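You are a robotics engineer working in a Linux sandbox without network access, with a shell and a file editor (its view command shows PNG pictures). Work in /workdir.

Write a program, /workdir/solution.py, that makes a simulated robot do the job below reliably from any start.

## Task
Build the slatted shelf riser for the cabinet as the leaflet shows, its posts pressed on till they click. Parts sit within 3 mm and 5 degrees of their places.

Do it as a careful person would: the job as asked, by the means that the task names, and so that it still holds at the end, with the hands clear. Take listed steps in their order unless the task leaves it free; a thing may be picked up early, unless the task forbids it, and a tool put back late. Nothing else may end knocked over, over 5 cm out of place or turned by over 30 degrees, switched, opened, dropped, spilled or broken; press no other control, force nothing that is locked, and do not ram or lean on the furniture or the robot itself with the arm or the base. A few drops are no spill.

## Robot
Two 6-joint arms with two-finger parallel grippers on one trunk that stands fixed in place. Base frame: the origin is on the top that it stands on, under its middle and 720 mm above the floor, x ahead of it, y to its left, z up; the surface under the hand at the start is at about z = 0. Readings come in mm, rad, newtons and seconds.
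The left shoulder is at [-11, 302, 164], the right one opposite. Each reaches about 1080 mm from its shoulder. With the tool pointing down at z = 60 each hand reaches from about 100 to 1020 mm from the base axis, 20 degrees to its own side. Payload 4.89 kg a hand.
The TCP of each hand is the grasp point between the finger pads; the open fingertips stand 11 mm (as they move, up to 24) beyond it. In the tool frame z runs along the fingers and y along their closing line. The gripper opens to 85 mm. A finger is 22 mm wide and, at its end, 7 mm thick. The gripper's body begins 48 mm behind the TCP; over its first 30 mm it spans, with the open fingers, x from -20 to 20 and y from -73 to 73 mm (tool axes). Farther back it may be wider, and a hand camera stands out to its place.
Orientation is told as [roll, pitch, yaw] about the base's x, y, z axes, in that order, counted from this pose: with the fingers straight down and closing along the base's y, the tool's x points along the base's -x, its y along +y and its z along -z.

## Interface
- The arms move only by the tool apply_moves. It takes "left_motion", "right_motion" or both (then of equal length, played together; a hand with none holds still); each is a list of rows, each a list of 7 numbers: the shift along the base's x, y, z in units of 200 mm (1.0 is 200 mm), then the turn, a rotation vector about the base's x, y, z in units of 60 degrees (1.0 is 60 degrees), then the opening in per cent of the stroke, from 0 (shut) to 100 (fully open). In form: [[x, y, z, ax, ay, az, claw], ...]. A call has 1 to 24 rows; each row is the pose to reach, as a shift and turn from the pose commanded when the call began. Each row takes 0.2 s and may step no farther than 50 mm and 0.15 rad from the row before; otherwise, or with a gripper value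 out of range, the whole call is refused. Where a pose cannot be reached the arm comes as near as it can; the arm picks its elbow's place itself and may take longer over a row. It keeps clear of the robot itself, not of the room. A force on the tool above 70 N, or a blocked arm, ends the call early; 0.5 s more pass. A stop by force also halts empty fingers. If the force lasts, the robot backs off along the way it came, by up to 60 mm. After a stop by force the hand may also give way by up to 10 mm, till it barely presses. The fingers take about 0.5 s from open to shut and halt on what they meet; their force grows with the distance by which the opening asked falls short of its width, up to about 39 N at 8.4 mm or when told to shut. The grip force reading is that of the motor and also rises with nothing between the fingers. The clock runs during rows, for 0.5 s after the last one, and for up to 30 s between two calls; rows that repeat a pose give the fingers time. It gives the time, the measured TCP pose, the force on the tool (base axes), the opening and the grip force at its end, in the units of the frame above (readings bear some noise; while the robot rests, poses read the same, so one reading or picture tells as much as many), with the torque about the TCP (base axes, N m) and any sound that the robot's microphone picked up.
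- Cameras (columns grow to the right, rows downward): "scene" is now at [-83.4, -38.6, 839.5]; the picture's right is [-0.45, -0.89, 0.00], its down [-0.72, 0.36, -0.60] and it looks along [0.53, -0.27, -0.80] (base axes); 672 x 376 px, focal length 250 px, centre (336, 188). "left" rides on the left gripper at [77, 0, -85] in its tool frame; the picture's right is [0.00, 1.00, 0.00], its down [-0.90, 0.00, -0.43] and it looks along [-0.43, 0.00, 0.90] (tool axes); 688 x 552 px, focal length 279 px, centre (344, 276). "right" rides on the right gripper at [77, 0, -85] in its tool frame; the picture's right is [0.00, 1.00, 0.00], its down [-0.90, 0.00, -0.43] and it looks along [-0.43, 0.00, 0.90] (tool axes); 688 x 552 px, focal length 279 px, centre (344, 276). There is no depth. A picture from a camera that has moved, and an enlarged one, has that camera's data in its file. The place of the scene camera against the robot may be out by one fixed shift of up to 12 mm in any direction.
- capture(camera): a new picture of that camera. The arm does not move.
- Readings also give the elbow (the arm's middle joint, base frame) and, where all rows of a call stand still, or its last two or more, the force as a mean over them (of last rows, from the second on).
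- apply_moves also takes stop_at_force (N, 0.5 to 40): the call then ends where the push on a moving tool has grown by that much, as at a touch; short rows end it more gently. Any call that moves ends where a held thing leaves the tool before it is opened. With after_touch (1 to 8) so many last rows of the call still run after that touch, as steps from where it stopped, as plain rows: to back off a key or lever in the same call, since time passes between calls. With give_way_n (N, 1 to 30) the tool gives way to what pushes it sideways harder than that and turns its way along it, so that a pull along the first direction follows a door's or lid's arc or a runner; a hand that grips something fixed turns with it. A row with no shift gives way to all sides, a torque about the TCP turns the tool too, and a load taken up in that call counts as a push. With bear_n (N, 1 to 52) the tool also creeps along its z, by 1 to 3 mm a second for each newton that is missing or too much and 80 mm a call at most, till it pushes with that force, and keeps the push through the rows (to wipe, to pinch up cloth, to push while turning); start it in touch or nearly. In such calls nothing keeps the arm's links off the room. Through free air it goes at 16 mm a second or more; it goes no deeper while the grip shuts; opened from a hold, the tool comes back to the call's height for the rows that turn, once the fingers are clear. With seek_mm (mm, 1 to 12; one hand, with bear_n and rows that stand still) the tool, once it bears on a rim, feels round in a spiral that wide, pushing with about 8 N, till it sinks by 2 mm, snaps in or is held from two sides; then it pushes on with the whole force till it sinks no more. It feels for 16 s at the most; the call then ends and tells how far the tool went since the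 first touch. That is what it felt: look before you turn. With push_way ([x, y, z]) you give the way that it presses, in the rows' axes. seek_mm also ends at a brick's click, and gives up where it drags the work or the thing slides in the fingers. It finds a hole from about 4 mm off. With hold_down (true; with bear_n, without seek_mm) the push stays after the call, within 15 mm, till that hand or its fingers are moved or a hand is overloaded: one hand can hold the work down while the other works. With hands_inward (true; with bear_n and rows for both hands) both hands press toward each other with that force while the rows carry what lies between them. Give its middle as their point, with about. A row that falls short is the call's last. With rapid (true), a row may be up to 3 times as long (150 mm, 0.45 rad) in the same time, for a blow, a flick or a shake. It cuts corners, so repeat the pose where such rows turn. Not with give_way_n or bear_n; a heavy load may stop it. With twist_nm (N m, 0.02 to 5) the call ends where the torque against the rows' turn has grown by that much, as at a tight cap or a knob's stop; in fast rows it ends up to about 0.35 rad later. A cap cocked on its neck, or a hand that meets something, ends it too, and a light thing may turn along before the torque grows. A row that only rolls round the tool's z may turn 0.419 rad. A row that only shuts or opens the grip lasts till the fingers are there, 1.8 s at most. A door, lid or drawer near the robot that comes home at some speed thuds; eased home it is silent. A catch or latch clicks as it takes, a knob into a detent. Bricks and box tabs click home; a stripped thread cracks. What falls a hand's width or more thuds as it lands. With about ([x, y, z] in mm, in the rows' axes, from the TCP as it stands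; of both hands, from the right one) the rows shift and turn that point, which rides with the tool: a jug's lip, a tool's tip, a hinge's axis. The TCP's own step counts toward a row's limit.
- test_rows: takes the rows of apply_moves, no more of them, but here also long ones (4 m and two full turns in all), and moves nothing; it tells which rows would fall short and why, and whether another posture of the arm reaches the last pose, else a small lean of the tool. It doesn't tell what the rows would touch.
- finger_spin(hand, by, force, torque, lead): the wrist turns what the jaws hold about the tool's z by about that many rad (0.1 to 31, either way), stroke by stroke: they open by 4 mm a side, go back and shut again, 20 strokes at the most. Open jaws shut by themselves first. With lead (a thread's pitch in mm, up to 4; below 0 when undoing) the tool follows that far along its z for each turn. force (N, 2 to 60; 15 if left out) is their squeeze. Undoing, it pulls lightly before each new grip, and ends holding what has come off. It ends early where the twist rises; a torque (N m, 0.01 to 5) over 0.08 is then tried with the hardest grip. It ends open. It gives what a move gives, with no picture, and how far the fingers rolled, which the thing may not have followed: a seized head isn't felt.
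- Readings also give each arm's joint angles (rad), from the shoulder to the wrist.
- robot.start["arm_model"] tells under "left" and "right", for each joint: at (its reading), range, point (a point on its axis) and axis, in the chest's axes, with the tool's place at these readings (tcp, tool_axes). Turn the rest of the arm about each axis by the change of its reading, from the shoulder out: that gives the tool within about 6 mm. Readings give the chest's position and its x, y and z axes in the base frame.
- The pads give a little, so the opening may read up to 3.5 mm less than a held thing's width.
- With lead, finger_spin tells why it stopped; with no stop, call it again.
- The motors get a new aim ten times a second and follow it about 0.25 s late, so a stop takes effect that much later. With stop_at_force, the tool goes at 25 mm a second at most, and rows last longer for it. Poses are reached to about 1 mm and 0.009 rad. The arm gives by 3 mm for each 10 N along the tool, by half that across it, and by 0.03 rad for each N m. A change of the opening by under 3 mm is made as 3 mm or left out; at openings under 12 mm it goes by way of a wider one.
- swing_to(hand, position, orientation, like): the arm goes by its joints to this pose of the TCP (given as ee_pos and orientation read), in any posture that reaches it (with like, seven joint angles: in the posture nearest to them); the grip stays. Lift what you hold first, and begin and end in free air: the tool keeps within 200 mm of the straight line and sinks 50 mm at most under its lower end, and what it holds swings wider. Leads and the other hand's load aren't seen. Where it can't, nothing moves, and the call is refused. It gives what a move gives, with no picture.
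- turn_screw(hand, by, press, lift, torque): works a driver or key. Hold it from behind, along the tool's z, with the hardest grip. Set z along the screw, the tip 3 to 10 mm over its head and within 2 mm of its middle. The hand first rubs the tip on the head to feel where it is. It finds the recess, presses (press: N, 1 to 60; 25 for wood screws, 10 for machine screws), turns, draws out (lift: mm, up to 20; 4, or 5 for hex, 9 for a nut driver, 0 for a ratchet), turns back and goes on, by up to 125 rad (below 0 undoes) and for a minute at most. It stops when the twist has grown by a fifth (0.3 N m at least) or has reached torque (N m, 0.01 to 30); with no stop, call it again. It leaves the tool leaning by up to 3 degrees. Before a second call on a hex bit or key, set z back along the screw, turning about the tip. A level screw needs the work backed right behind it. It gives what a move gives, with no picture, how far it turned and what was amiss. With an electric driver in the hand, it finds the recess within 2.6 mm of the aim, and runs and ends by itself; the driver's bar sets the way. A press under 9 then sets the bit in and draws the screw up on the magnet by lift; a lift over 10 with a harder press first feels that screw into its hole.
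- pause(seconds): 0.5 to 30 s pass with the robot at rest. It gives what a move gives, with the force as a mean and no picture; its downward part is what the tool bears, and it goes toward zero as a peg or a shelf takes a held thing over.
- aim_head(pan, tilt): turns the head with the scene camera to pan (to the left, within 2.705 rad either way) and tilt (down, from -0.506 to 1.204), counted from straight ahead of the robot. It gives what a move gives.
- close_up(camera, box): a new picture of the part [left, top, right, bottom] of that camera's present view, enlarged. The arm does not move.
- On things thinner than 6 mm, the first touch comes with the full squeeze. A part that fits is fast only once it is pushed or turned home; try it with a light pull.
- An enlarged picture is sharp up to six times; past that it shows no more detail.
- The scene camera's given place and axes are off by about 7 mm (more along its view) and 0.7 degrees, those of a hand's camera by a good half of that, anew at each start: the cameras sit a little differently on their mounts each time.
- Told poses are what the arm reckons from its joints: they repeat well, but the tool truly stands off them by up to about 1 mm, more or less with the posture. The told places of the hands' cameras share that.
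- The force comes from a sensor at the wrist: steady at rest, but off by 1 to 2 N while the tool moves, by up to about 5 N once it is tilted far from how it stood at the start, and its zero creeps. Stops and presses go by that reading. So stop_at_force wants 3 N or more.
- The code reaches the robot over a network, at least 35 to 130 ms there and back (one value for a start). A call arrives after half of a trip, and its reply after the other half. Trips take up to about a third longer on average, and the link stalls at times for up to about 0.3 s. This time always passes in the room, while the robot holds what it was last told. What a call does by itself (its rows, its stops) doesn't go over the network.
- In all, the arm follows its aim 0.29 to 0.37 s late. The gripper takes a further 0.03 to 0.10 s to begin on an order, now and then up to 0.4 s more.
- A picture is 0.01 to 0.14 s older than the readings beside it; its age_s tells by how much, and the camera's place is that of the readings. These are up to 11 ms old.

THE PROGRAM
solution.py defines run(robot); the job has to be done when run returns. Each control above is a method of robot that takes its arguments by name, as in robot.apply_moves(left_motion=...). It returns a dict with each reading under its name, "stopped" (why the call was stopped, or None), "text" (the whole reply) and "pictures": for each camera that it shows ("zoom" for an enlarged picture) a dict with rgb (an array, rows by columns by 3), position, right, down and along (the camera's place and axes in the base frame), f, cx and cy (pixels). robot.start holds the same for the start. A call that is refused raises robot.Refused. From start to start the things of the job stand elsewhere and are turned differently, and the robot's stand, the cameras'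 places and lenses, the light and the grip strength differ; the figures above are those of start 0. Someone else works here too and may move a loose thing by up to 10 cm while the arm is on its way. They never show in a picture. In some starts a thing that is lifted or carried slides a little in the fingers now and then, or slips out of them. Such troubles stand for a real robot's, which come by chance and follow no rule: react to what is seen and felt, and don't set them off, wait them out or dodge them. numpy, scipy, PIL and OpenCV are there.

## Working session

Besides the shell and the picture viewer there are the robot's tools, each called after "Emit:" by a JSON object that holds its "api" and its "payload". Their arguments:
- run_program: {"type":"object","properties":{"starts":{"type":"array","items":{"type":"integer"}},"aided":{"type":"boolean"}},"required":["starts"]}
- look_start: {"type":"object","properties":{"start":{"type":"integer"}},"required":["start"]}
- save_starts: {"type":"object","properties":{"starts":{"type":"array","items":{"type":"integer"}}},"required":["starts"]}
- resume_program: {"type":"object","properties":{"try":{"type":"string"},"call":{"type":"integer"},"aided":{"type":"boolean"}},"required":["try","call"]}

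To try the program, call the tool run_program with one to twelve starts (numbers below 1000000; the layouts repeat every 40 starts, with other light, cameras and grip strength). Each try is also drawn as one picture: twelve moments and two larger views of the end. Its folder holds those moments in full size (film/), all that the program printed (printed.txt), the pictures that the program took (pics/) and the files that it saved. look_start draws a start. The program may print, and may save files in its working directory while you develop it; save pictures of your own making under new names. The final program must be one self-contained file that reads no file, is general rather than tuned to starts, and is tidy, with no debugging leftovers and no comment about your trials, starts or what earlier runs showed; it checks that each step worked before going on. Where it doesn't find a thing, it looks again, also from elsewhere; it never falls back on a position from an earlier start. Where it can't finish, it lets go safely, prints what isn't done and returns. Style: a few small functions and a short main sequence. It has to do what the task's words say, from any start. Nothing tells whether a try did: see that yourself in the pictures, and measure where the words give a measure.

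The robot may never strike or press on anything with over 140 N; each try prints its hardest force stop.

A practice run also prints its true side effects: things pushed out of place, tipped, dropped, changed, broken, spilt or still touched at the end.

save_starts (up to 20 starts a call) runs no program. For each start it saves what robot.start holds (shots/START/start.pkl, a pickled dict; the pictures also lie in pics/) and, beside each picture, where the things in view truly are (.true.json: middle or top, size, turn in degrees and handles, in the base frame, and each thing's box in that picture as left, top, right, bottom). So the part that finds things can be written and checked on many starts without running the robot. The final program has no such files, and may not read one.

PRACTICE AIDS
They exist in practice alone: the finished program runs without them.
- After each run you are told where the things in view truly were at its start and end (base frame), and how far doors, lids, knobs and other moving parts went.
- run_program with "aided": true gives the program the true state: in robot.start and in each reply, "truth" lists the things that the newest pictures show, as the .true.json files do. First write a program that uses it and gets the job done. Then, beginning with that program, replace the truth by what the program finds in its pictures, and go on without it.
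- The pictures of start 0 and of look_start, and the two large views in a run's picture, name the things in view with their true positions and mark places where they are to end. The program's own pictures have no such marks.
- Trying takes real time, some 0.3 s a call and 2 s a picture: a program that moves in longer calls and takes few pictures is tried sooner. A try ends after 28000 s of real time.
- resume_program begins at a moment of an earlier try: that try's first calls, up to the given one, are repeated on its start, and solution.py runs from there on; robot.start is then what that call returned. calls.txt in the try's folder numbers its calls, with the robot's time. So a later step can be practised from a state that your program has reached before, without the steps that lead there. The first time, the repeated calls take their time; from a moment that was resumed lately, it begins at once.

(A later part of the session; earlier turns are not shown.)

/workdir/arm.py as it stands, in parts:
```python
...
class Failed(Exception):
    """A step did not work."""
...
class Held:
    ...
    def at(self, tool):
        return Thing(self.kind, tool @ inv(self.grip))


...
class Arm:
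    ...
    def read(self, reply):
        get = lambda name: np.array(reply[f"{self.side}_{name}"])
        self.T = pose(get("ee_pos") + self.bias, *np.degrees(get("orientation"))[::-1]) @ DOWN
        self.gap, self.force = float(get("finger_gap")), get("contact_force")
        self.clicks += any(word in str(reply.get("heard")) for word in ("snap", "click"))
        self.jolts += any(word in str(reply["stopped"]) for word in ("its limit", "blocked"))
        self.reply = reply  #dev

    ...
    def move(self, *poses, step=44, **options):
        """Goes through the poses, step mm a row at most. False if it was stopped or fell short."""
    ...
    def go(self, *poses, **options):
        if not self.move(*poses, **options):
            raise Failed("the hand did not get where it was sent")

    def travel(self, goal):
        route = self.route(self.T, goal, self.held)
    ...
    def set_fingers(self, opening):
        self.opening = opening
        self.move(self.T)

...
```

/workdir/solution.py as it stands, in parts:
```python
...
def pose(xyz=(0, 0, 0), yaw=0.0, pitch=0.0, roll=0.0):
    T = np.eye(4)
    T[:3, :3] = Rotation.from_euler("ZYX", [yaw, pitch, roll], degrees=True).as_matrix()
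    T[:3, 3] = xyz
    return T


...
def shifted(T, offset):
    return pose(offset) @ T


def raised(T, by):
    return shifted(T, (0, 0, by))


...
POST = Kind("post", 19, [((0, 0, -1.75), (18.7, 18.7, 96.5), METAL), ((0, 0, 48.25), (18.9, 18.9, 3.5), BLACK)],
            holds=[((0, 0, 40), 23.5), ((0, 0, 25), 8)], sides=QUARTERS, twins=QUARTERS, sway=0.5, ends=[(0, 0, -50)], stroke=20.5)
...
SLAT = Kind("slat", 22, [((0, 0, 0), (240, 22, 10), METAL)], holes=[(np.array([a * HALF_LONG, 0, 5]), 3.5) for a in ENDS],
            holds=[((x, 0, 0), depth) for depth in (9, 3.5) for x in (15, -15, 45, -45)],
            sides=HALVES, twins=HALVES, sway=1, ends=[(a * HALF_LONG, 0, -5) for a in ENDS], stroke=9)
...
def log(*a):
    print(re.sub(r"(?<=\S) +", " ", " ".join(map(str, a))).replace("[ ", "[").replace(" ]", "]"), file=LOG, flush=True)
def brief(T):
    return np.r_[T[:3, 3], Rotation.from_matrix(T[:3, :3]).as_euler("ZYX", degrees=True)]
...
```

```bash
cd /workdir; cat job.py; cat build.py dev.py mk.sh
```

```text
from plan import *

# ---------------------------------------------------------------- keeping track of the bench

SURVEY = [(340, -850), (340, -640), (340, -430), (340, -200)]
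WIDER_SURVEY = [(200, -900), (460, -760), (460, -450), (440, -150), (300, 20), (200, -60)]
NUDGES = [(0, 0, 0), (0, 0, 0), (1.6, 0, 0), (-1.6, 0, 0), (0, 1.6, 0), (0, -1.6, 0), (0, 0, 1.4), (0, 0, -1.4)]
SURE, PLAUSIBLE = 0.5, 0.3  # shares of a thing's edges that the pictures must show


class Bench:
    """What is known of the things on the bench, and the looks that keep it up to date."""

    def __init__(self, arm):
        self.arm, self.frame, self.leaflet, self.ground = arm, None, None, None
        self.trays, self.loose, self.built, self.failed_picks = [], [], [], []

    def things(self, without=None):
        return [thing for thing in (self.frame, self.leaflet, *self.trays, *self.loose) if thing is not without]

    def parts(self, kind):
        return [part for part in self.loose if part.shape is kind]

    def open_seats(self, kind):
        """The seats still to fill: far ones first, and last the ones that the arm's shoulder passes."""
        seats = [seat for seat in SEATS if seat.shape is kind and seat not in self.built]
        return sorted(seats, key=lambda seat: apply(self.frame.T, seat.place) @ (-1, 0.3, 0))

    def set_built(self, seats):
        self.built, self.frame.shape = seats, frame_with(seats)

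    def views_from(self, poses):
        views = []
        for T in poses:
            with suppress(OutOfReach):
                self.arm.travel(T)
                views.append(self.arm.look())
        if not views:
            raise Failed("there is no place to look from")
        return views

    def overview(self, spots):
        spots = sorted(spots, key=lambda spot: spot[1], reverse=bool(self.arm.T[1, 3] > -520))
        return self.views_from([pose((x, y, 320), pitch=8) @ DOWN for x, y in spots])

    def views_over(self, place, stances=((0, -50), (0, 50))):
        """Pictures from above a place, each with its turn of the hand and its shift to the side."""
        spot = place + (25, 0, 0) - self.arm.base
        x, y, _ = self.arm.base + spot * max(1, 270 / norm(spot[:2]))
        poses = [pose((x, y + side, max(place[2] + 180, TRAVEL_HEIGHT)), yaw) @ DOWN for yaw, side in stances]
        return self.views_from(sorted(poses, key=lambda T: round(norm(T[:3, 3] - self.arm.T[:3, 3]))))

    def find_frame(self, views):
        """Fits the frame, with what is built on it, first where it was and then wherever the views show its bars."""
        best, found = PLAUSIBLE, None
        for T in frame_guesses(views, self.frame):
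            frame = Thing(frame_with(self.built), level(T))
            share = fit(frame, views, LEVEL, self.loose, (8, 5, 3, 1.5, 1), calibrate=not self.ground)
            log("frame", round(share, 2), brief(frame.T))  #dev
            record("frame", [frame], views)  #dev
            if share > best:
                best, found = share, frame
            if share > SURE:
                break
        if not found:
            raise Failed("the frame is not in sight")
        self.frame = found

    def find_parts(self, views, doubted):
        """Measures the doubted parts again and looks for those that are not accounted for."""
        for part in list(doubted):
            self.loose.remove(part)
            self.loose += filter(None, [recognise(part.shape, [part.T], views, self.things())])
        wanted = [kind for kind in (POST, RAIL, SLAT) for _ in range(len(self.open_seats(kind)) - len(self.parts(kind)))]
        self.loose += search(wanted, views, self.things(), self.ground)
        log("loose", *[f"{p.shape.name}{brief(p.T).round().astype(int).tolist()}{p.note}".replace(" ", "") for p in self.loose[-1 if len(doubted) == 1 else 0:]])  #dev
        record("loose", self.loose, views)  #dev

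    def calibrate(self, views):
        """Finds how the camera sits on the hand, from more views of the frame with the hand turned three ways."""
        place = self.frame.place.copy()
        turned = self.views_over(place, ((90, 0), (0, 0), (-90, 0)))
        self.find_frame(turned)
        if norm(self.frame.place - place) > 18:
            raise Failed("the frame has moved")
        self.find_frame(views + turned)
        log("mount", to_twist(View.mount_error))  #dev
        return turned

    def survey(self, spots=SURVEY):
        """Looks the whole bench over."""
        self.arm.opening = 85
        views = self.overview(spots)
        try:
            self.find_frame(views)
        except Failed:
            views += self.overview(WIDER_SURVEY)
            self.find_frame(views)
        views += [] if self.ground else self.calibrate(views)
        self.ground = Ground(views, apply(self.frame.T, SIGNS * (126, 101, 0)))
        self.leaflet = self.leaflet or leaflet_beyond(self.frame, self.ground)
        self.trays = [Thing(TRAY, level(T)) for T in match_pattern(views, TRAY_PATTERN, 2)]
        log("fixed", [brief(t.T)[[0, 1, 3]].round() for t in [self.leaflet] + self.trays], self.leaflet.shape.half)  #dev
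        self.find_parts(views, self.loose)


def level(T):
    return pose((*T[:2, 3], 0), heading(T[:3, 0]))


def frame_guesses(views, last):
    if last:
        yield last.T
    for T in match_pattern(views, FRAME_PATTERN, 2):
        yield max((T @ turn for turn in HALVES), key=lambda guess: guess[:3, 0] @ (last.T if last else T)[:3, 0])


# ---------------------------------------------------------------- getting ready


def park(arm):
    arm.go(raised(arm.T, 350 - arm.T[2, 3]), pose(arm.base + (360, -120, 350)) @ DOWN)


def slide_frame(bench, goal):
    """Takes the frame by a corner and leads it toward the goal, as long as it goes lightly."""
    arm, frame = bench.arm, bench.frame
    poses = plan_slide(arm, frame, goal, bench.things(without=frame))
    arm.opening = 32
    arm.travel(poses[0] @ BACK_OFF)
    if fit(Thing(frame.shape, frame.T), [arm.look()], (1, 1, 1, 0.1, 0.1, 0.3), bench.loose, (3, 1.5)) < PLAUSIBLE:
        raise Failed("the frame has moved")
    if not arm.move(poses[0], step=10, stop_at_force=6):
        raise Failed("something is in the fingers' way to the frame")
    arm.set_fingers(0)
    if not 12 < arm.gap < 22:
        raise Failed("the fingers did not shut on the frame")
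    for T in steps(poses, 10)[1:]:
        if not arm.move(T, step=4) or norm(arm.force[:2]) > 15:
            break
    frame.T = arm.T @ inv(poses[0]) @ frame.T
    arm.set_fingers(32)
    bench.find_frame(bench.views_over(frame.place))


def make_room(bench):
    """Slides the frame out of the sweep of the arm's shoulder."""
    for _ in range(14):
        goal = next_slide(bench.arm, bench.frame, bench.ground)
        if goal is None:
            break
        slide_frame(bench, goal)
    if bench.arm.radius(apply(bench.frame.T, [seat.place for seat in SEATS])).min() < 150:
        raise Failed("the frame lies too near the arm to build on")


# ---------------------------------------------------------------- putting one part in its place


def choose(bench, seat):
    """A loose part for the seat, with the plan to move it. A part that lies askew is first measured from close by."""
    arm, kind = bench.arm, seat.shape
    for spots in (None, SURVEY, SURVEY + WIDER_SURVEY):
        if spots:
            bench.survey(spots)
        for part in sorted(bench.parts(kind), key=lambda p: arm.radius(p.place) - 500 * p.T[2, 2] - 10 * p.place[2]):
            if kind is RAIL or bench.failed_picks or part.T[2, 2] < 0.99:
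                known = list(bench.loose)
                bench.find_parts(bench.views_over(part.place), [part])
                part = next((p for p in bench.parts(kind) if p not in known), None)
            plan = part and plan_transfer(arm, part, bench.frame.T @ seat.T, bench.things(without=part), bench.failed_picks)
            if plan:
                return part, *plan
    raise Failed(f"there is no {kind.name} that the hand can take")


def take(bench, part, grip, opening):
    """Grips the part and lifts it."""
    arm, name = bench.arm, part.shape.name
    arm.opening = opening
    arm.travel(part.T @ grip @ BACK_OFF)
    bench.failed_picks.append(part.T @ grip)
    axes = inv(part.T) @ pose((part.T @ grip)[:3, 3], heading((part.T @ grip)[:3, 1]) - 90)
    before = part.T  #dev
    views = [arm.look()]
    share = fit(part, views, (3, 3, 0.2, 0.5, 0.2, 3), bench.things(without=part), (5, 3, 1.5, 1), pivot=axes)
    log("take", round(share, 2), part.shares, to_twist(inv(before) @ part.T))  #dev
    record("take", [part], views)  #dev
    if share < PLAUSIBLE:
        raise Failed(f"the {name} is no longer where it was")
    arm.move(part.T @ grip @ pose((0, 0, -45)), part.T @ grip, step=8, stop_at_force=6)
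    if norm(arm.T[:3, 3] - (part.T @ grip)[:3, 3]) > 6:
        raise Failed(f"something is in the fingers' way to the {name}")
    arm.set_fingers(0)
    if abs(arm.gap - part.shape.width) > 3:
        raise Failed(f"the fingers did not shut on the {name}")
    bench.loose.remove(part)
    arm.held = Held(part, grip @ pose((inv(part.T @ grip) @ arm.T)[:3, 3] * (1, 0, 1)))
    arm.go(raised(arm.T, 20), step=8)


def measure_in_hand(bench, views):
    """Finds out how the held part sits between the pads: about as it was gripped, or else slid or swung."""
    arm, held, best, grip = bench.arm, bench.arm.held, PLAUSIBLE, None
    sway, slid = held.kind.sway, (4, 0.4, 6, 0.3, 10, 0.3)
    guesses = [(0, (0.2 + sway / 4, 0.4, 0.4 + sway / 4, 0.3, sway, 0.3), (1.5 + sway, 2, 1))]
    guesses += [(swing, slid, (4, 3, 2, 1.5, 1, 1)) for swing in (0, 7, -7)] + [(0, slid, (12, 8, 5, 3, 1.5, 1))]
    for swing, spread, reaches in guesses:
        part = held.at(arm.T @ pose(pitch=swing))
        share = fit(part, views, spread, [bench.frame], reaches, pivot=held.grip)
        if share > best:  #dev
            log("in hand", round(share, 2), part.shares, to_twist(inv(arm.T) @ part.T @ held.grip), swing, reaches[0])  #dev
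            record("hand", [part], views)  #dev
        if share > best:
            best, grip = share + 0.07, inv(part.T) @ arm.T
    if abs(arm.gap - held.kind.width) > 3 or grip is None:
        raise Failed(f"the {held.kind.name} is not in the hand as it should be")
    held.grip = grip


def look_at_seat(bench, seat):
    """Measures the held part and the frame under it in the same pictures."""
    arm, kind = bench.arm, bench.arm.held.kind
    nearest = min(apply(bench.frame.T @ seat, kind.ends), key=lambda end: norm(end - (arm.T @ MOUNT)[:3, 3]))
    views = [arm.look(), arm.look(nearest + (0, 0, kind.stroke + 8), 2.5)]
    measure_in_hand(bench, views)
    frame = Thing(bench.frame.shape, level(bench.frame.T))
    share = fit(frame, views, (3, 3, 0.3, 0.03, 0.03, 0.5), [arm.held.at(arm.T), *bench.loose], (5, 3, 1.5, 1))
    log("frame near", round(share, 2), to_twist(frame.T @ inv(bench.frame.T))[3:], (frame.T @ seat - bench.frame.T @ seat)[:3, 3], frame.T[2, 3].round(2))  #dev
    record("near", [frame], views)  #dev
    if share < PLAUSIBLE:
        raise Failed("the frame has moved")
    bench.frame = frame


def line_up(arm, goal):
    for _ in range(6):
        arm.go(goal @ arm.held.grip, step=15)
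        if off_seat(arm.held.at(arm.T), goal)[0] < 0.75:
            break
    log("lined up", _, np.round(off_seat(arm.held.at(arm.T), goal), 2))  #dev


def press(arm, limit, tare):
    """Pushes straight down, harder step by step, till it clicks or the force passes the limit; then eases off."""
    clicks = arm.clicks
    for _ in range(12):
        if arm.clicks > clicks or arm.force[2] - tare > limit or not arm.move(raised(arm.T, -3), step=1.5):
            break
    arm.move(raised(arm.T, 0.33 * max(arm.force[2] - tare, 0)), step=4)


def insert(bench, seat):
    """Puts the held part on its seat, which is given in the frame's axes, and lets go of it."""
    arm, held, kind, clicks = bench.arm, bench.arm.held, bench.arm.held.kind, bench.arm.clicks
    miss = lambda: off_seat(held.at(arm.T), bench.frame.T @ seat)
    hover = lambda: raised(bench.frame.T @ seat @ held.grip, kind.stroke + 16)
    arm.travel(hover())
    for x, y, yaw in NUDGES:
        look_at_seat(bench, seat)
        line_up(arm, bench.frame.T @ seat @ pose((x, y, kind.stroke + 4), yaw))
        tare = arm.force[2]
        arm.move(raised(arm.T, -miss()[1] - 3), step=3, stop_at_force=6)
        log("lowered", np.round(miss(), 2))  #dev
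        if miss()[1] < kind.stroke - 1.5:
            press(arm, 26 if kind is POST else 6, tare)
            log("pressed", arm.clicks, np.round(miss(), 2))  #dev
            if arm.clicks == clicks:
                look_at_seat(bench, seat)
                log("seen", np.round(miss(), 2))  #dev
            if arm.clicks > clicks or max(np.abs(miss())) < 4:
                arm.set_fingers(kind.width + 8)
                arm.held = None
                return arm.go(arm.T @ BACK_OFF, step=20)
        arm.go(raised(arm.T, max(kind.stroke + 12 - miss()[1], 12)), hover(), step=8)
    raise Failed(f"the {kind.name} does not go onto its seat")


def press_home(bench, seat):
    """Presses on a post's cap with the shut fingertips, which can push harder than the pads can hold."""
    arm, top = bench.arm, apply(bench.frame.T, seat.place + (0, 0, 50))
    poses = [pose(top + (0, 0, 30), pitch=lean) @ DOWN @ pose((0, 0, -tip_reach(0))) for lean in (0, 10, 20)]
    arm.opening = 0
    arm.travel(next((T for T in poses if arm.reaches([T, raised(T, -35)])), poses[-1]))
    tare = arm.force[2]
    if not arm.move(raised(arm.T, -36), step=4, stop_at_force=6):
        press(arm, 52, tare)
    arm.go(raised(arm.T, 40))


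def fill(bench, seat):
    """Gets a part onto the seat, unless one is there already, and a post pressed on till it clicks."""
    arm, clicks = bench.arm, bench.arm.clicks
    there = [part for part in bench.parts(seat.shape) if sits_on(part, bench.frame.T @ seat.T)]
    if there:
        bench.loose.remove(there[0])
    else:
        part, grip, opening, target = choose(bench, seat)
        take(bench, part, grip, opening)
        clicks = arm.clicks
        insert(bench, inv(bench.frame.T) @ target)
    bench.set_built(bench.built + [seat])
    bench.failed_picks.clear()
    for _ in range(2):
        if seat.shape is POST and arm.clicks == clicks:
            press_home(bench, seat)
    if seat.shape is POST and arm.clicks == clicks:
        print("No click was heard from one post, though it was pressed as hard as is safe.")


def let_go(arm):
    """Sets a held part down, where it came from if it can, frees the fingers and lifts the hand."""
    held = arm.held
    if held and abs(arm.gap - held.kind.width) < 3:
        with suppress(Failed):
            arm.travel(raised(held.home @ held.grip, 25))
            line_up(arm, raised(held.home, 20))
        arm.move(raised(arm.T, -held.at(arm.T).lowest - 3), step=4, stop_at_force=5)
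    arm.held = None
    arm.set_fingers(arm.opening or min(arm.gap + 10, 85))
    arm.move(arm.T @ BACK_OFF, aloft(arm.T @ BACK_OFF, None), step=20)


def check(bench):
    """Looks the work over; a seat whose part does not sit right counts as open again."""
    bench.arm.opening = 85
    newest = bench.built[-1]
    views = bench.views_over(bench.frame.place + (0, 0, newest.place[2]))
    bench.find_frame(views)
    for seat in [seat for seat in bench.built if seat.shape is newest.shape]:
        rest = [other for other in bench.built if other is not seat]
        part = Thing(seat.shape, bench.frame.T @ seat.T)
        share = fit(part, views, (2, 2, 2, 1, 2, 2), [Thing(frame_with(rest), bench.frame.T)], (5, 3, 1.5, 1))
        log("check", round(share, 2), part.shares, np.round(off_seat(part, bench.frame.T @ seat.T), 1), to_twist(inv(bench.frame.T @ seat.T) @ part.T).round(1))  #dev
        record("check", [part], views)  #dev
        if share < PLAUSIBLE or not sits_on(part, bench.frame.T @ seat.T):
            bench.set_built(rest)


def build(bench, kind):
    """One step of the leaflet: fills all seats of this kind, and begins anew from a fresh look where that fails."""
    for attempt in range(8):
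        try:
            if attempt or not bench.ground:
                bench.survey()
            if kind is POST:
                make_room(bench)
            for seat in bench.open_seats(kind):
                log("=====", seat.shape.name, apply(bench.frame.T, seat.place))  #dev
                fill(bench, seat)
            check(bench)
            if not bench.open_seats(kind):
                return
        except Failed as trouble:
            print(f"Looking again: {trouble}.")
            log("FAILED", trouble)  #dev
            let_go(bench.arm)
        if bench.arm.jolts > 1:
            break
    raise Failed(f"the {kind.name}s could not all be put on")


def run(robot):
    bench = Bench(Arm(robot, "right"))
    try:
        park(Arm(robot, "left"))
        for kind in (POST, RAIL, SLAT):
            build(bench, kind)
        print("The riser is built.")
    except (Failed, robot.Refused) as trouble:
        let_go(bench.arm)
        left = [seat.shape.name for seat in SEATS if seat not in bench.built]
        print(f"Not finished: {trouble}. Still to put on: {', '.join(left)}.")
import sys,re
final='--final' in sys.argv
files=[a for a in sys.argv[1:] if not a.startswith('--')]
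out=[]
for f in files:
    s=open(f).read()
    s=re.sub(r'^from (geo|vis|find|parts|arm|plan|job|dev|dbg) import \*\n','',s,flags=re.M)
    if final: s=''.join(l for l in s.splitlines(True) if not l.rstrip().endswith('#dev'))
    out.append(s.strip('\n'))
open('solution.py','w').write('\n\n\n'.join(out)+'\n')
import pickle, json, re, time
T00 = time.time()
cv2.setNumThreads(1)
np.set_printoptions(precision=2, suppress=True, linewidth=200)
LOG = open("log.txt", "w")
def log(*a):
    print(re.sub(r"(?<=\S) +", " ", " ".join(map(str, a))).replace("[ ", "[").replace(" ]", "]"), file=LOG, flush=True)
def brief(T):
    return np.r_[T[:3, 3], Rotation.from_matrix(T[:3, :3]).as_euler("ZYX", degrees=True)]
def log_move(arm, poses, options):
    r = arm.reply
    extra = {k: v for k, v in r.items() if not k.startswith(("left_", "right_", "chest", "head", "text", "pictures", "time_s", "truth", "right joints", "left joints")) and v}
    T = poses[-1]
    extra = {k[:30]: str(v)[:110] for k, v in extra.items() if not k.startswith("stopped in")}
    if "changed by as much" in str(extra.get("stopped")): extra["stopped"] = "touch"
    log(f"  {arm.side[0]} t={r['time_s']}/{time.time()-T00:.0f} to", brief(T @ DOWN).round(1), "e", np.r_[arm.T[:3, 3] - T[:3, 3], to_twist(arm.T @ inv(T))[3:]].round(1), "F", arm.force, "gap", arm.gap, options or "", extra or "")
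def record(tag, things, views):
    RECORDS.append(dict(tag=tag, things=[(getattr(t.shape, "name", len(t.shape.boxes)), t.T.copy()) for t in things], cal=View.mount_error.copy(),
                        views=[(v.told[:3, 3].copy(), v.f, v.gap) for v in views]))
    pickle.dump(RECORDS, open("records.pkl", "wb"))
RECORDS = []
cd /workdir; python3 build.py geo.py vis.py find.py parts.py dev.py arm.py plan.py job.py $@ && python3 -m py_compile solution.py
```

```bash
cd /workdir; grep -B4 -A3 FAILED runs/018_start50/log.txt | cut -c1-330; echo; grep -B4 -A3 FAILED runs/018_start52/log.txt | cut -c1-330; cat runs/018_start50/printed.txt; tail -5 runs/018_start50/calls.txt; for s in 45 46 47 48 49 53 57 59 60 96; do tail -1 runs/018_start$s/calls.txt | cut -c1-100; done
```

```text
  r t=345.9/1649 to [310.7 -153.6 38.7 -1.6 0.3 2.] e [-0.1 -0.5 -0.1 0.2 -0.1 -0.1] F [0.2 0.1 0.2] gap 36.8 {'stop_at_force': 6} 
  r t=347.4/1655 to [310.6 -154.1 38.6 -1.7 0.2 2.1] e [-0.1 -0.1 0.1 0. -0. 0.] F [0.2 -0.1 0.4] gap 22.1 
  r t=348.9/1661 to [310.5 -154.2 58.7 -1.7 0.2 2.1] e [-0.3 -0.2 -0.4 0. -0. 0.] F [0. -0.4 -1.] gap 22.1 
  r t=350.5/1669 to [389.8 -451.5 184.9 -89.4 0. 0.] e [-79.3 296.4 58.3 1.7 -1.8 87.7] F [0. 0.1 -0.1] gap 0.0 {'stopped': 'stopped in row 6 (right hand): the held thing left the tool; the commanded pose is now the measured one'}
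FAILED the hand did not get where it was sent
  r t=352.0/1674 to [310.5 -155.1 243.2 -1.7 0. 2.2] e [0.1 0. -0.3 0. 0.1 0.] F [-0.1 0.2 -0.3] gap 9.9 
  r t=353.7/1680 to [310.6 -157.3 297.8 -1.7 0.1 2.2] e [-0.2 0.3 -0.2 -0. -0. 0.] F [0. 0. -0.6] gap 9.9 
  r t=356.3/1688 to [340. -200. 320. 0. 8. 0.] e [0.1 -0.2 0.1 0.1 -0.3 -0.1] F [0.1 0.6 -0.7] gap 85.1 

take 0.96 [(51, 52), (40, 40)] [0.13 0.27 0.13 0.01 0.1 0.03]
  r t=337.1/1605 to [321.1 -220.9 38.3 -2.5 -0.1 1.5] e [-0.5 0.2 -0.5 0.3 -0.1 -0.] F [-0.2 -0.2 0.2] gap 36.9 {'stop_at_force': 6} 
  r t=338.9/1612 to [320.6 -220.7 37.7 -2.5 -0.1 1.8] e [0. 0. 0. -0. 0. -0.] F [-0.2 -0.1 1.5] gap 22.0 
  r t=340.6/1620 to [320.6 -220.7 57.7 -2.5 -0.1 1.8] e [0.1 -0.1 0.4 -0. 0. -0.] F [-0.2 0.2 -0.1] gap 0.0 {'stopped': 'stopped in row 4 (right hand): the held thing left the tool; the commanded pose is now the measured one'}
FAILED the hand did not get where it was sent
  r t=342.2/1624 to [320.7 -220.8 58.1 -2.5 -0.1 1.8] e [0. 0. 0. -0. 0. -0.] F [0. 0. -0.2] gap 10.1 
  r t=345.2/1632 to [320.6 -222.5 245. -2.5 -0.1 1.8] e [0.1 -0. 0.1 -0. 0. -0.] F [-0.2 0.2 0.] gap 10.1 
  r t=347.8/1640 to [340. -200. 320. 0. 8. 0.] e [-0.1 0.4 -0.7 0. 0.2 0.] F [-0.3 0.1 0.2] gap 85.1 
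Looking again: the hand did not get where it was sent.
The riser is built.
333 470.8 s apply_moves
334 470.9 s capture
335 471.1 s test_rows
336 473.1 s apply_moves
337 473.2 s capture
298 421.7 s capture
296 430.2 s capture
298 449.6 s capture
295 421.0 s capture
290 442.2 s capture
293 423.8 s capture
302 431.7 s capture
285 402.4 s capture
292 418.9 s capture
306 447.3 s capture
```

View /workdir/runs/018_start50/film.png

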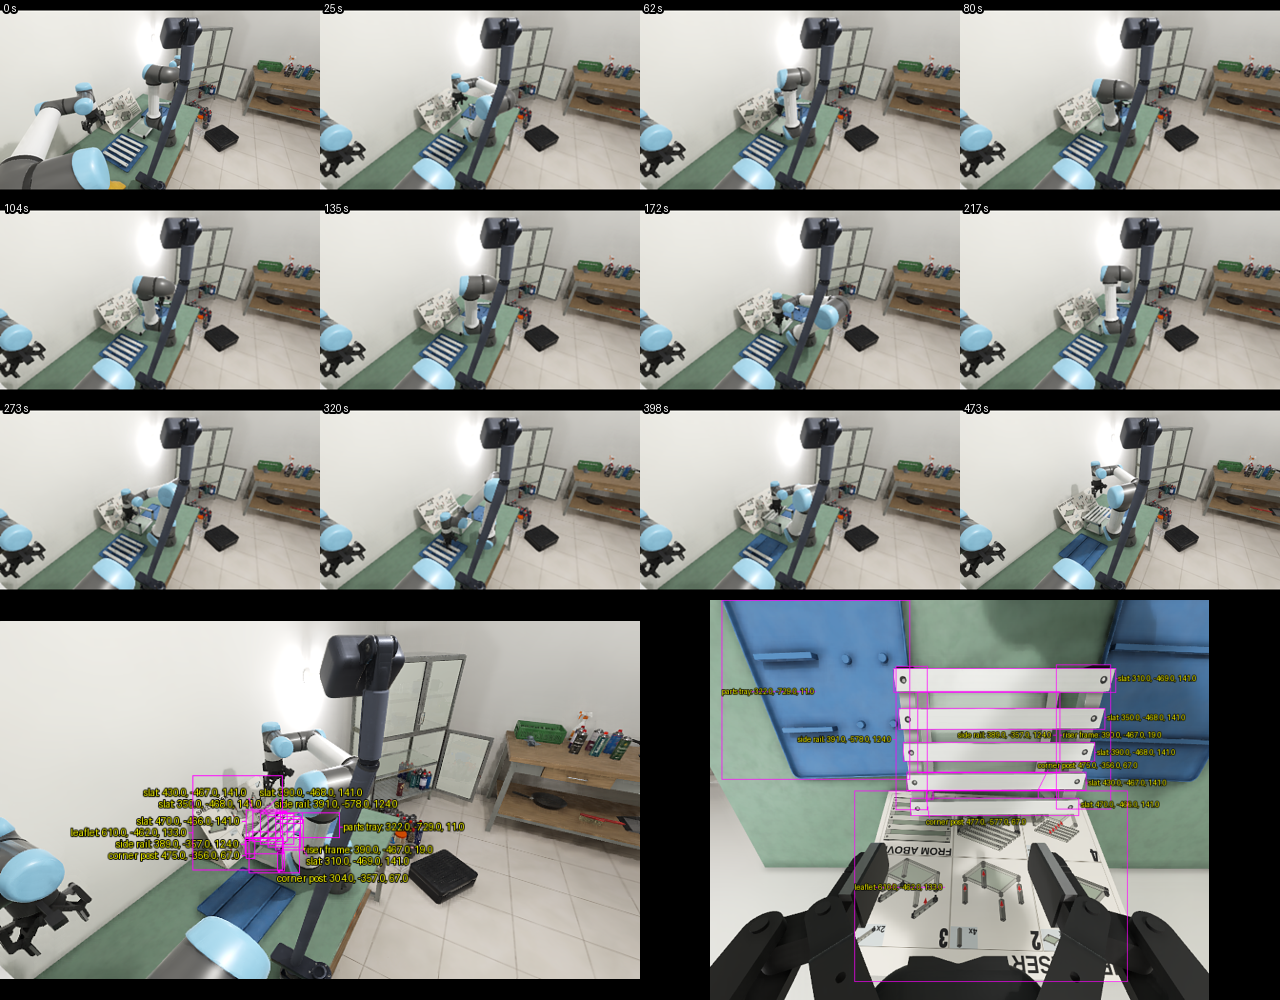

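```bash
cd /workdir
cp -r old/v15 /dev/null 2>&1; mkdir -p old/v18; cp geo.py vis.py find.py parts.py arm.py plan.py job.py dev.py solution.py old/v18/
for r in runs/*; do if [ -f $r/log.txt ] && grep -q "left the tool" $r/log.txt; then echo $r; grep -n -E "=====|left the tool" $r/log.txt | cut -c1-60 | grep -n -B1 "  r " ; fi; done; cat /tmp/sum.txt | head -20; cat show.py
```

```text
cp: cannot overwrite non-directory '/dev/null' with directory 'old/v15'
runs/016_start41
7-181:===== slat [375.17 -521.63 140.71]
8:187:  r t=304.4/1062 to [312.4 -282.1 53.4 -4.2 0.1 0.3] e [
runs/016_start56
12-509:===== rail [380.08 -406.49 125.68]
13:560:  r t=602.3/2289 to [406.2 -924.1 60.9 -33.3 -33.9 -5.9]
runs/018_start50
9-242:===== slat [389.95 -466.72 140.04]
10:249:  r t=350.5/1669 to [389.8 -451.5 184.9 -89.4 0. 0.] e [
runs/018_start52
9-226:===== slat [378.45 -507.01 140.4]
10:232:  r t=340.6/1620 to [320.6 -220.7 57.7 -2.5 -0.1 1.8] e 
== 0 L [559.3, -38.7, 305.2] R [207.6, -914.2, 249.8] head [-0.466, 0.932] [-83. -39. 840.] [60.0, -420.0, 0.0] [60.0, 420.0, 0.0]
    0 corner post 4 [(222, -648, 54, -87, 0), (225, -708, 54, -87, 0), (322, -643, 54, -87, 0), (325, -702, 54, -87, 0)] {(19, 19, 100)}
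    0 leaflet 1 [(580, -411, 133, -91, 0)] {(420, 193, 265)}
    0 parts tray 2 [(277, -735, 11, -87, 0), (266, -156, 7, -90, 0)] {(260, 300, 22), (260, 300, 14)}
    0 riser frame 1 [(290, -450, 19, -90, 0)] {(240, 190, 37)}
    0 side rail 2 [(333, -755, 29, 98, 0), (286, -889, 25, 54, 4)] {(19, 190, 43)}
    0 slat 5 [(266, -62, 19, 0, 0), (266, -109, 19, 0, 0), (266, -156, 19, 0, 0), (266, -203, 19, 0, 0), (266, -250, 19, 0, 0)] {(240, 22, 10)}
== 1 L [467.4, -84.1, 307.3] R [207.8, -914.9, 313.3] head None [-761.   78.  935.] [60.0, -420.0, 0.0] [60.0, 420.0, 0.0]
    1 corner post 4 [(290, -640, 54, -90, 0), (290, -700, 54, -90, 0), (390, -640, 54, -90, 0), (390, -700, 54, -90, 0)] {(19, 19, 100)}
    1 parts tray 2 [(304, -188, 7, -94, 0), (340, -730, 11, -90, 0)] {(260, 300, 22), (260, 300, 14)}
    1 riser frame 1 [(332, -472, 19, -3, 0)] {(240, 190, 37)}
    1 side rail 2 [(259, -768, 27, -92, 4), (387, -866, 24, -131, 1)] {(19, 190, 43)}
    1 slat 5 [(311, -94, 19, -4, 0), (307, -141, 19, -4, 0), (304, -188, 19, -4, 0), (300, -235, 19, -4, 0), (296, -281, 19, -4, 0)] {(240, 22, 10)}
== 2 L [387.0, -36.4, 322.7] R [350.8, -888.8, 331.3] head None [-752.  131.  907.] [60.0, -420.0, 0.0] [60.0, 420.0, 0.0]
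    2 corner post 4 [(257, -648, 54, -86, 0), (262, -704, 55, -89, 5), (357, -641, 54, -86, 0), (361, -701, 54, -86, 0)] {(19, 19, 100)}
    2 parts tray 2 [(324, -156, 7, -90, 0), (314, -734, 11, -86, 0)] {(260, 300, 22), (260, 300, 14)}
    2 riser frame 1 [(356, -463, 19, -8, 0)] {(240, 190, 37)}
    2 side rail 2 [(223, -745, 21, 111, 66), (308, -859, 25, 115, 3)] {(19, 190, 43)}
    2 slat 5 [(324, -62, 19, 0, 0), (324, -109, 19, 0, 0), (324, -156, 19, 0, 0), (324, -203, 19, 0, 0), (324, -250, 19, 0, 0)] {(240, 22, 10)}
    2 yellow t-shirt 1 [{'name': 'yellow t-shirt', 'centre': [182.0, 150.0, 22.0], 'corners': [[288.0, 181.0, 10.0], [126.0, 266.0, 5.0], [71.0, 132.0, 15.0], [185.0, 55.0, 16.0]], 'top_z': 65.0, 'own_corners': [[131.0, 127.0, 3.0], [186.0, 156.0, 2.0], [214.0, 88.0, 1.0], [138.0, 265.0, 1.0]], 'lies_open': 0.22, 'neck': [227.0, 185.0, 2.0], 'box': [63, 348, 129, 376]}] {()}
import sys
from dbg import *
from parts import *
def records(run):
    R=pickle.load(open(f'runs/{run}/records.pkl','rb'))
    pics=[p[:-5] for p in sorted(glob.glob(f'runs/{run}/pics/*.json')) if 'right' in p or 'zoom' in p]
    meta=[json.load(open(p+'.json')) for p in pics]
    last=0
    for r in R:
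        r['pics']=[]
        for pos,f,gap in r['views']:
            c=[i for i,m in enumerate(meta) if norm(np.array(m['position'])-pos)<0.06 and abs(m['f']-f)<1]
            r['pics'].append((pics[min(c,key=lambda i:abs(i-last))],gap)); last=pics.index(r['pics'][-1][0])
    return R
def shape_of(n):
    if isinstance(n,str): return dict(post=POST,rail=RAIL,slat=SLAT)[n]
    return FRAME if n==len(FRAME.boxes) else frame_with(SEATS[:4])
def get(r):
    View.mount_error=r['cal']
    return [Thing(shape_of(n),T.copy()) for n,T in r['things']],[load(p,g) for p,g in r['pics']]
if __name__=='__main__':
    R=records(sys.argv[1])
    if len(sys.argv)==2:
        print(' '.join(f"{i}:{r['tag']}({r['pics'][0][0].split('/')[-1][:3]})" for i,r in enumerate(R)))
    else:
        ims=[]
        for i in sys.argv[2:]:
            th,vs=get(R[int(i)])
            ims+=[draw(v,th) for v in vs[:4]]
        sheet(ims,'/tmp/o.png',2)
```

```bash
cd /workdir; python3 - <<'E'
s=open('arm.py').read()
s=s.replace('''        if not self.move(*poses, **options):
            raise Failed("the hand did not get where it was sent")
''','''        if not self.move(*poses, **options):
            lost = self.held and self.gap < self.held.kind.width - 3
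            raise Failed(f"the {self.held.kind.name} slipped out" if lost else "the hand did not get where it was sent")
''')
open('arm.py','w').write(s)
E
cat > hook.py <<'E'
_take, COUNT = take, {}
def take(bench, part, grip, opening):
    _take(bench, part, grip, opening)
    arm, kind = bench.arm, part.shape
    rng = np.random.default_rng(int(abs(arm.robot.start["left_ee_pos"][0]) * 10) + len(kind.name) + len(kind.boxes))
    COUNT[kind] = COUNT.get(kind, 0) + 1
    which = rng.integers(1, 5) if kind is POST else rng.integers(1, 3)
    if kind is not SLAT and COUNT[kind] == which:
        a = rng.uniform(0, 2 * np.pi)
        goal = shifted(arm.T, (8 * np.cos(a), 8 * np.sin(a), rng.uniform(5, 40))) @ pose(pitch=rng.uniform(-10, 10), roll=rng.uniform(-6, 6))
        arm.go(goal)
        log("DROP", kind.name, brief(arm.held.at(arm.T).T))
        arm.set_fingers(kind.width + 12)
        arm.go(raised(arm.T, 30))
        arm.set_fingers(0)
        raise Failed("dropped on purpose")
E
sh mk.sh hook.py; tail -20 solution.py | head -5
```

```text
        left = [seat.shape.name for seat in SEATS if seat not in bench.built]
        print(f"Not finished: {trouble}. Still to put on: {', '.join(left)}.")


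_take, COUNT = take, {}
```

Emit:
{"api": "run_program", "payload": {"starts": [21,23,24,25,27,30]}}

```text
start 21: the program ran to its end; ended at 511 s after 353 calls; force stops 0; side effects: none; picture: runs/019_start21/film.png
truly, at the start (base frame, mm): riser frame middle [385.0, -465.0, 19.0], turned -178.0 degrees; side rail middle [305.0, -814.0, 29.0], turned -104.0 degrees; side rail middle [340.0, -941.0, 24.0], turned -66.0 degrees; slat middle [324.0, -119.0, 19.0], turned -2.0 degrees; slat middle [323.0, -166.0, 19.0], turned -2.0 degrees; slat middle [321.0, -213.0, 19.0], turned -2.0 degrees; slat middle [319.0, -260.0, 19.0], turned -2.0 degrees; slat middle [318.0, -307.0, 19.0], turned -2.0 degrees; corner post middle [288.0, -680.0, 54.0], turned -104.0 degrees; corner post middle [273.0, -738.0, 54.0], turned -104.0 degrees; corner post middle [385.0, -705.0, 54.0], turned -104.0 degrees; corner post middle [370.0, -763.0, 54.0], turned -104.0 degrees; parts tray middle [321.0, -213.0, 7.0], turned -92.0 degrees; parts tray middle [314.0, -780.0, 11.0], turned -104.0 degrees; yellow t-shirt middle [182.0, 100.0, 22.0], its own corners (two of the hem, then the upper outer ends) [[131.0, 77.0, 3.0], [186.0, 106.0, 2.0], [214.0, 38.0, 1.0], [138.0, 215.0, 1.0]], the middle of its top edge [227.0, 135.0, 2.0], 22% lying open
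truly, at the end (base frame, mm): riser frame middle [396.0, -465.0, 19.0], turned 177.0 degrees; side rail middle [507.0, -471.0, 124.0], turned -3.0 degrees; side rail middle [286.0, -459.0, 124.0], turned -3.0 degrees; slat middle [401.0, -385.0, 141.0], turned -3.0 degrees; slat middle [399.0, -425.0, 141.0], turned -3.0 degrees; slat middle [397.0, -465.0, 141.0], turned -3.0 degrees; slat middle [394.0, -505.0, 141.0], turned -3.0 degrees; slat middle [392.0, -545.0, 141.0], turned -3.0 degrees; corner post middle [291.0, -373.0, 67.0], turned -3.0 degrees; corner post middle [502.0, -556.0, 67.0], turned -93.0 degrees; corner post middle [511.0, -386.0, 67.0], turned -93.0 degrees; corner post middle [281.0, -544.0, 67.0], turned -93.0 degrees; leaflet middle [625.0, -485.0, 133.0], turned -90.0 degrees; parts tray middle [314.0, -780.0, 11.0], turned -104.0 degrees; parts tray middle [321.0, -213.0, 7.0], turned -92.0 degrees
truly, parts that move: spice box left front ear turns from 90 (shut) to 0 (open) degrees: -0 at the start, -0 to -0 on the way, -0 at the end; spice box left side turns from 90 (shut) to 0 (open) degrees: -0 at the start, -0 to -0 on the way, -0 at the end; spice box left back ear turns from 90 (shut) to 0 (open) degrees: 0 at the start, 0 to 0 on the way, 0 at the end; spice box left lid wing turns from 90 (shut) to 0 (open) degrees: 0 at the start, 0 to 0 on the way, 0 at the end
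Looking again: the post slipped out.
Looking again: dropped on purpose.
The riser is built.

start 23: the program ran to its end; ended at 560 s after 360 calls; force stops 0; side effects: none; picture: runs/019_start23/film.png
truly, at the start (base frame, mm): riser frame middle [339.0, -450.0, 19.0], turned -95.0 degrees; side rail middle [355.0, -813.0, 29.0], turned 98.0 degrees; side rail middle [317.0, -893.0, 22.0], turned 83.0 degrees; slat middle [308.0, -65.0, 19.0], turned 3.0 degrees; slat middle [310.0, -112.0, 19.0], turned 3.0 degrees; slat middle [313.0, -159.0, 19.0], turned 3.0 degrees; slat middle [315.0, -206.0, 19.0], turned 3.0 degrees; slat middle [318.0, -253.0, 19.0], turned 3.0 degrees; corner post middle [290.0, -640.0, 54.0], turned -90.0 degrees; corner post middle [290.0, -700.0, 54.0], turned -90.0 degrees; corner post middle [390.0, -640.0, 54.0], turned -90.0 degrees; corner post middle [390.0, -700.0, 54.0], turned -90.0 degrees; parts tray middle [340.0, -730.0, 11.0], turned -90.0 degrees; parts tray middle [313.0, -159.0, 7.0], turned -87.0 degrees
truly, at the end (base frame, mm): riser frame middle [389.0, -464.0, 19.0], turned -97.0 degrees; side rail middle [376.0, -574.0, 124.0], turned 83.0 degrees; side rail middle [401.0, -354.0, 124.0], turned 83.0 degrees; slat middle [309.0, -456.0, 141.0], turned 84.0 degrees; slat middle [349.0, -460.0, 141.0], turned 84.0 degrees; slat middle [388.0, -464.0, 141.0], turned 83.0 degrees; slat middle [428.0, -469.0, 141.0], turned 84.0 degrees; slat middle [468.0, -474.0, 141.0], turned 83.0 degrees; corner post middle [316.0, -344.0, 67.0], turned -7.0 degrees; corner post middle [461.0, -583.0, 67.0], turned -97.0 degrees; corner post middle [486.0, -364.0, 67.0], turned -97.0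 degrees; corner post middle [291.0, -564.0, 67.0], turned -97.0 degrees; leaflet middle [628.0, -457.0, 133.0], turned -88.0 degrees; parts tray middle [313.0, -159.0, 7.0], turned -87.0 degrees; yellow t-shirt middle [182.0, 150.0, 22.0], its own corners (two of the hem, then the upper outer ends) [[131.0, 127.0, 3.0], [186.0, 156.0, 2.0], [214.0, 88.0, 1.0], [138.0, 265.0, 1.0]], the middle of its top edge [227.0, 185.0, 2.0], 22% lying open
Looking again: dropped on purpose.
Looking again: dropped on purpose.
The riser is built.

start 24: the program ran to its end; ended at 282 s after 177 calls; force stops 0; side effects: riser leaflet is still touched; picture: runs/019_start24/film.png
truly, at the start (base frame, mm): riser frame middle [339.0, -507.0, 19.0], turned -88.0 degrees; side rail middle [243.0, -814.0, 27.0], turned 80.0 degrees; side rail middle [301.0, -920.0, 25.0], turned 110.0 degrees; slat middle [333.0, -137.0, 19.0], turned -1.0 degrees; slat middle [332.0, -184.0, 19.0], turned -1.0 degrees; slat middle [332.0, -231.0, 19.0], turned -1.0 degrees; slat middle [331.0, -278.0, 19.0], turned -1.0 degrees; slat middle [331.0, -325.0, 19.0], turned -1.0 degrees; corner post middle [289.0, -692.0, 54.0], turned -91.0 degrees; corner post middle [288.0, -752.0, 54.0], turned -91.0 degrees; corner post middle [389.0, -694.0, 54.0], turned -91.0 degrees; corner post middle [388.0, -754.0, 54.0], turned -91.0 degrees; leaflet middle [616.0, -507.0, 133.0], turned -93.0 degrees; parts tray middle [332.0, -231.0, 7.0], turned -91.0 degrees; parts tray middle [338.0, -783.0, 11.0], turned -91.0 degrees; yellow t-shirt middle [182.0, 100.0, 22.0], its own corners (two of the hem, then the upper outer ends) [[131.0, 77.0, 3.0], [186.0, 106.0, 2.0], [214.0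, 38.0, 1.0], [138.0, 215.0, 1.0]], the middle of its top edge [227.0, 135.0, 2.0], 22% lying open
truly, at the end (base frame, mm): riser frame middle [382.0, -508.0, 19.0], turned -88.0 degrees; side rail middle [243.0, -814.0, 27.0], turned 80.0 degrees; side rail middle [301.0, -920.0, 25.0], turned 110.0 degrees; slat middle [333.0, -137.0, 19.0], turned -1.0 degrees; slat middle [332.0, -184.0, 19.0], turned -1.0 degrees; slat middle [332.0, -231.0, 19.0], turned -1.0 degrees; slat middle [331.0, -278.0, 19.0], turned -1.0 degrees; slat middle [331.0, -325.0, 19.0], turned -1.0 degrees; corner post middle [300.0, -621.0, 67.0], turned -88.0 degrees; corner post middle [471.0, -615.0, 67.0], turned -88.0 degrees; corner post middle [449.0, -693.0, 19.0], turned -89.0 degrees; corner post middle [464.0, -394.0, 67.0], turned -88.0 degrees; leaflet middle [642.0, -500.0, 135.0], turned -90.0 degrees; parts tray middle [338.0, -783.0, 11.0], turned -91.0 degrees
truly, parts that move: spice box left front ear turns from 90 (shut) to 0 (open) degrees: -0 at the start, -0 to -0 on the way, -0 at the end
Looking again: dropped on purpose.
Looking again: the hand did not get where it was sent.
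Looking again: something is in the fingers' way to the post.
Not finished: the posts could not all be put on. Still to put on: post, rail, rail, slat, slat, slat, slat, slat.

start 25: the program ran to its end; ended at 974 s after 677 calls; force stops 0; side effects: none; picture: runs/019_start25/film.png
truly, at the start (base frame, mm): riser frame middle [340.0, -550.0, 19.0], turned -90.0 degrees; side rail middle [328.0, -865.0, 29.0], turned -89.0 degrees; side rail middle [308.0, -953.0, 25.0], turned 130.0 degrees; slat middle [336.0, -177.0, 19.0], turned -3.0 degrees; slat middle [334.0, -224.0, 19.0], turned -3.0 degrees; slat middle [331.0, -271.0, 19.0], turned -3.0 degrees; slat middle [329.0, -317.0, 19.0], turned -3.0 degrees; slat middle [327.0, -364.0, 19.0], turned -3.0 degrees; corner post middle [277.0, -740.0, 54.0], turned -89.0 degrees; corner post middle [278.0, -800.0, 54.0], turned -89.0 degrees; corner post middle [377.0, -739.0, 54.0], turned -89.0 degrees; corner post middle [378.0, -799.0, 54.0], turned -89.0 degrees; parts tray middle [328.0, -830.0, 11.0], turned -89.0 degrees; yellow t-shirt middle [182.0, 50.0, 22.0], its own corners (two of the hem, then the upper outer ends) [[131.0, 27.0, 3.0], [186.0, 56.0, 2.0], [214.0, -12.0, 1.0], [138.0, 165.0, 1.0]], the middle of its top edge [227.0, 85.0, 2.0], 22% lying open; parts tray middle [331.0, -271.0, 7.0], turned -93.0 degrees
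truly, at the end (base frame, mm): riser frame middle [377.0, -552.0, 19.0], turned -90.0 degrees; side rail middle [328.0, -865.0, 29.0], turned -89.0 degrees; side rail middle [308.0, -953.0, 25.0], turned 130.0 degrees; slat middle [336.0, -177.0, 19.0], turned -3.0 degrees; slat middle [334.0, -224.0, 19.0], turned -3.0 degrees; slat middle [331.0, -271.0, 19.0], turned -3.0 degrees; slat middle [329.0, -317.0, 19.0], turned -3.0 degrees; slat middle [327.0, -364.0, 19.0], turned -3.0 degrees; corner post middle [325.0, -798.0, 14.0], turned 106.0 degrees; corner post middle [463.0, -662.0, 67.0], turned -89.0 degrees; corner post middle [462.0, -441.0, 67.0], turned -90.0 degrees; corner post middle [293.0, -663.0, 67.0], turned -89.0 degrees; parts tray middle [328.0, -830.0, 11.0], turned -89.0 degrees
truly, parts that move: spice box front wall turns from 90 (shut) to 0 (open) degrees: -0 at the start, -0 to -0 on the way, -0 at the end; spice box inner wall turns from 90 (shut) to 0 (open) degrees: 0 at the start, 0 to 0 on the way, 0 at the end; spice box back wall turns from 90 (shut) to 0 (open) degrees: -0 at the start, -0 to -0 on the way, -0 at the end
Looking again: dropped on purpose.
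Looking again: there is no post that the hand can take.
Looking again: there is no post that the hand can take.
Looking again: there is no post that the hand can take.
Looking again: there is no post that the hand can take.
Looking again: there is no post that the hand can take.
Looking again: there is no post that the hand can take.
Looking again: there is no post that the hand can take.
Not finished: the posts could not all be put on. Still to put on: post, rail, rail, slat, slat, slat, slat, slat.

start 27: the program ran to its end; ended at 971 s after 825 calls; force stops 0; side effects: none; picture: runs/019_start27/film.png
truly, at the start (base frame, mm): riser frame middle [293.0, -449.0, 19.0], turned 96.0 degrees; side rail middle [196.0, -890.0, 22.0], turned -77.0 degrees; side rail middle [336.0, -709.0, 26.0], turned 2.0 degrees; slat middle [211.0, -64.0, 19.0], turned 6.0 degrees; slat middle [217.0, -111.0, 19.0], turned 6.0 degrees; slat middle [222.0, -158.0, 19.0], turned 6.0 degrees; slat middle [227.0, -204.0, 19.0], turned 6.0 degrees; slat middle [232.0, -251.0, 19.0], turned 6.0 degrees; corner post middle [191.0, -637.0, 54.0], turned -89.0 degrees; corner post middle [192.0, -697.0, 54.0], turned -89.0 degrees; corner post middle [291.0, -635.0, 54.0], turned -89.0 degrees; corner post middle [292.0, -695.0, 54.0], turned -89.0 degrees; parts tray middle [242.0, -726.0, 11.0], turned -89.0 degrees; parts tray middle [222.0, -158.0, 7.0], turned -84.0 degrees
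truly, at the end (base frame, mm): riser frame middle [335.0, -468.0, 19.0], turned 90.0 degrees; side rail middle [196.0, -890.0, 22.0], turned -77.0 degrees; side rail middle [363.0, -708.0, 14.0], turned 30.0 degrees; slat middle [211.0, -64.0, 19.0], turned 6.0 degrees; slat middle [217.0, -111.0, 19.0], turned 6.0 degrees; slat middle [222.0, -158.0, 19.0], turned 6.0 degrees; slat middle [227.0, -204.0, 19.0], turned 6.0 degrees; slat middle [232.0, -251.0, 19.0], turned 6.0 degrees; corner post middle [420.0, -579.0, 67.0], turned -90.0 degrees; corner post middle [421.0, -358.0, 67.0], turned -90.0 degrees; corner post middle [312.0, -696.0, 14.0], turned 175.0 degrees; corner post middle [261.0, -754.0, 14.0], turned 62.0 degrees; parts tray middle [242.0, -726.0, 11.0], turned -89.0 degrees
Looking again: dropped on purpose.
Looking again: there is no post that the hand can take.
Looking again: there is no post that the hand can take.
Looking again: there is no post that the hand can take.
Looking again: there is no post that the hand can take.
Looking again: there is no post that the hand can take.
Looking again: there is no post that the hand can take.
Looking again: there is no post that the hand can take.
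Not finished: the posts could not all be put on. Still to put on: post, post, rail, rail, slat, slat, slat, slat, slat.

start 30: the program ran to its end; ended at 881 s after 642 calls; force stops 0; side effects: none; picture: runs/019_start30/film.png
truly, at the start (base frame, mm): riser frame middle [333.0, -438.0, 19.0], turned -89.0 degrees; side rail middle [407.0, -769.0, 27.0], turned 97.0 degrees; side rail middle [227.0, -822.0, 26.0], turned 84.0 degrees; slat middle [340.0, -76.0, 19.0], turned 0.0 degrees; slat middle [340.0, -123.0, 19.0], turned 0.0 degrees; slat middle [340.0, -170.0, 19.0], turned 0.0 degrees; slat middle [340.0, -217.0, 19.0], turned 0.0 degrees; slat middle [340.0, -264.0, 19.0], turned 0.0 degrees; corner post middle [281.0, -631.0, 54.0], turned -91.0 degrees; corner post middle [279.0, -691.0, 54.0], turned -91.0 degrees; corner post middle [381.0, -633.0, 54.0], turned -91.0 degrees; corner post middle [379.0, -693.0, 54.0], turned -91.0 degrees; leaflet middle [611.0, -453.0, 133.0], turned -92.0 degrees; parts tray middle [328.0, -722.0, 11.0], turned -91.0 degrees; parts tray middle [340.0, -170.0, 7.0], turned -90.0 degrees
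truly, at the end (base frame, mm): riser frame middle [390.0, -451.0, 19.0], turned -88.0 degrees; side rail middle [407.0, -769.0, 27.0], turned 99.0 degrees; side rail middle [227.0, -822.0, 26.0], turned 84.0 degrees; slat middle [340.0, -76.0, 19.0], turned 0.0 degrees; slat middle [340.0, -123.0, 19.0], turned 0.0 degrees; slat middle [340.0, -170.0, 19.0], turned 0.0 degrees; slat middle [340.0, -217.0, 19.0], turned 0.0 degrees; slat middle [340.0, -264.0, 19.0], turned 0.0 degrees; corner post middle [480.0, -558.0, 67.0], turned -88.0 degrees; corner post middle [472.0, -337.0, 67.0], turned -88.0 degrees; corner post middle [309.0, -564.0, 67.0], turned -178.0 degrees; corner post middle [394.0, -737.0, 37.0], turned 179.0 degrees; parts tray middle [328.0, -722.0, 11.0], turned -91.0 degrees; yellow t-shirt middle [182.0, 150.0, 22.0], its own corners (two of the hem, then the upper outer ends) [[131.0, 127.0, 3.0], [186.0, 156.0, 2.0], [214.0, 88.0, 1.0], [138.0, 265.0, 1.0]], the middle of its top edge [227.0, 185.0, 2.0], 22% lying open
Looking again: dropped on purpose.
Looking again: there is no post that the hand can take.
Looking again: there is no post that the hand can take.
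Looking again: there is no post that the hand can take.
Looking again: there is no post that the hand can take.
Looking again: there is no post that the hand can take.
Looking again: there is no post that the hand can take.
Looking again: there is no post that the hand can take.
Not finished: the posts could not all be put on. Still to put on: post, rail, rail, slat, slat, slat, slat, slat.
```

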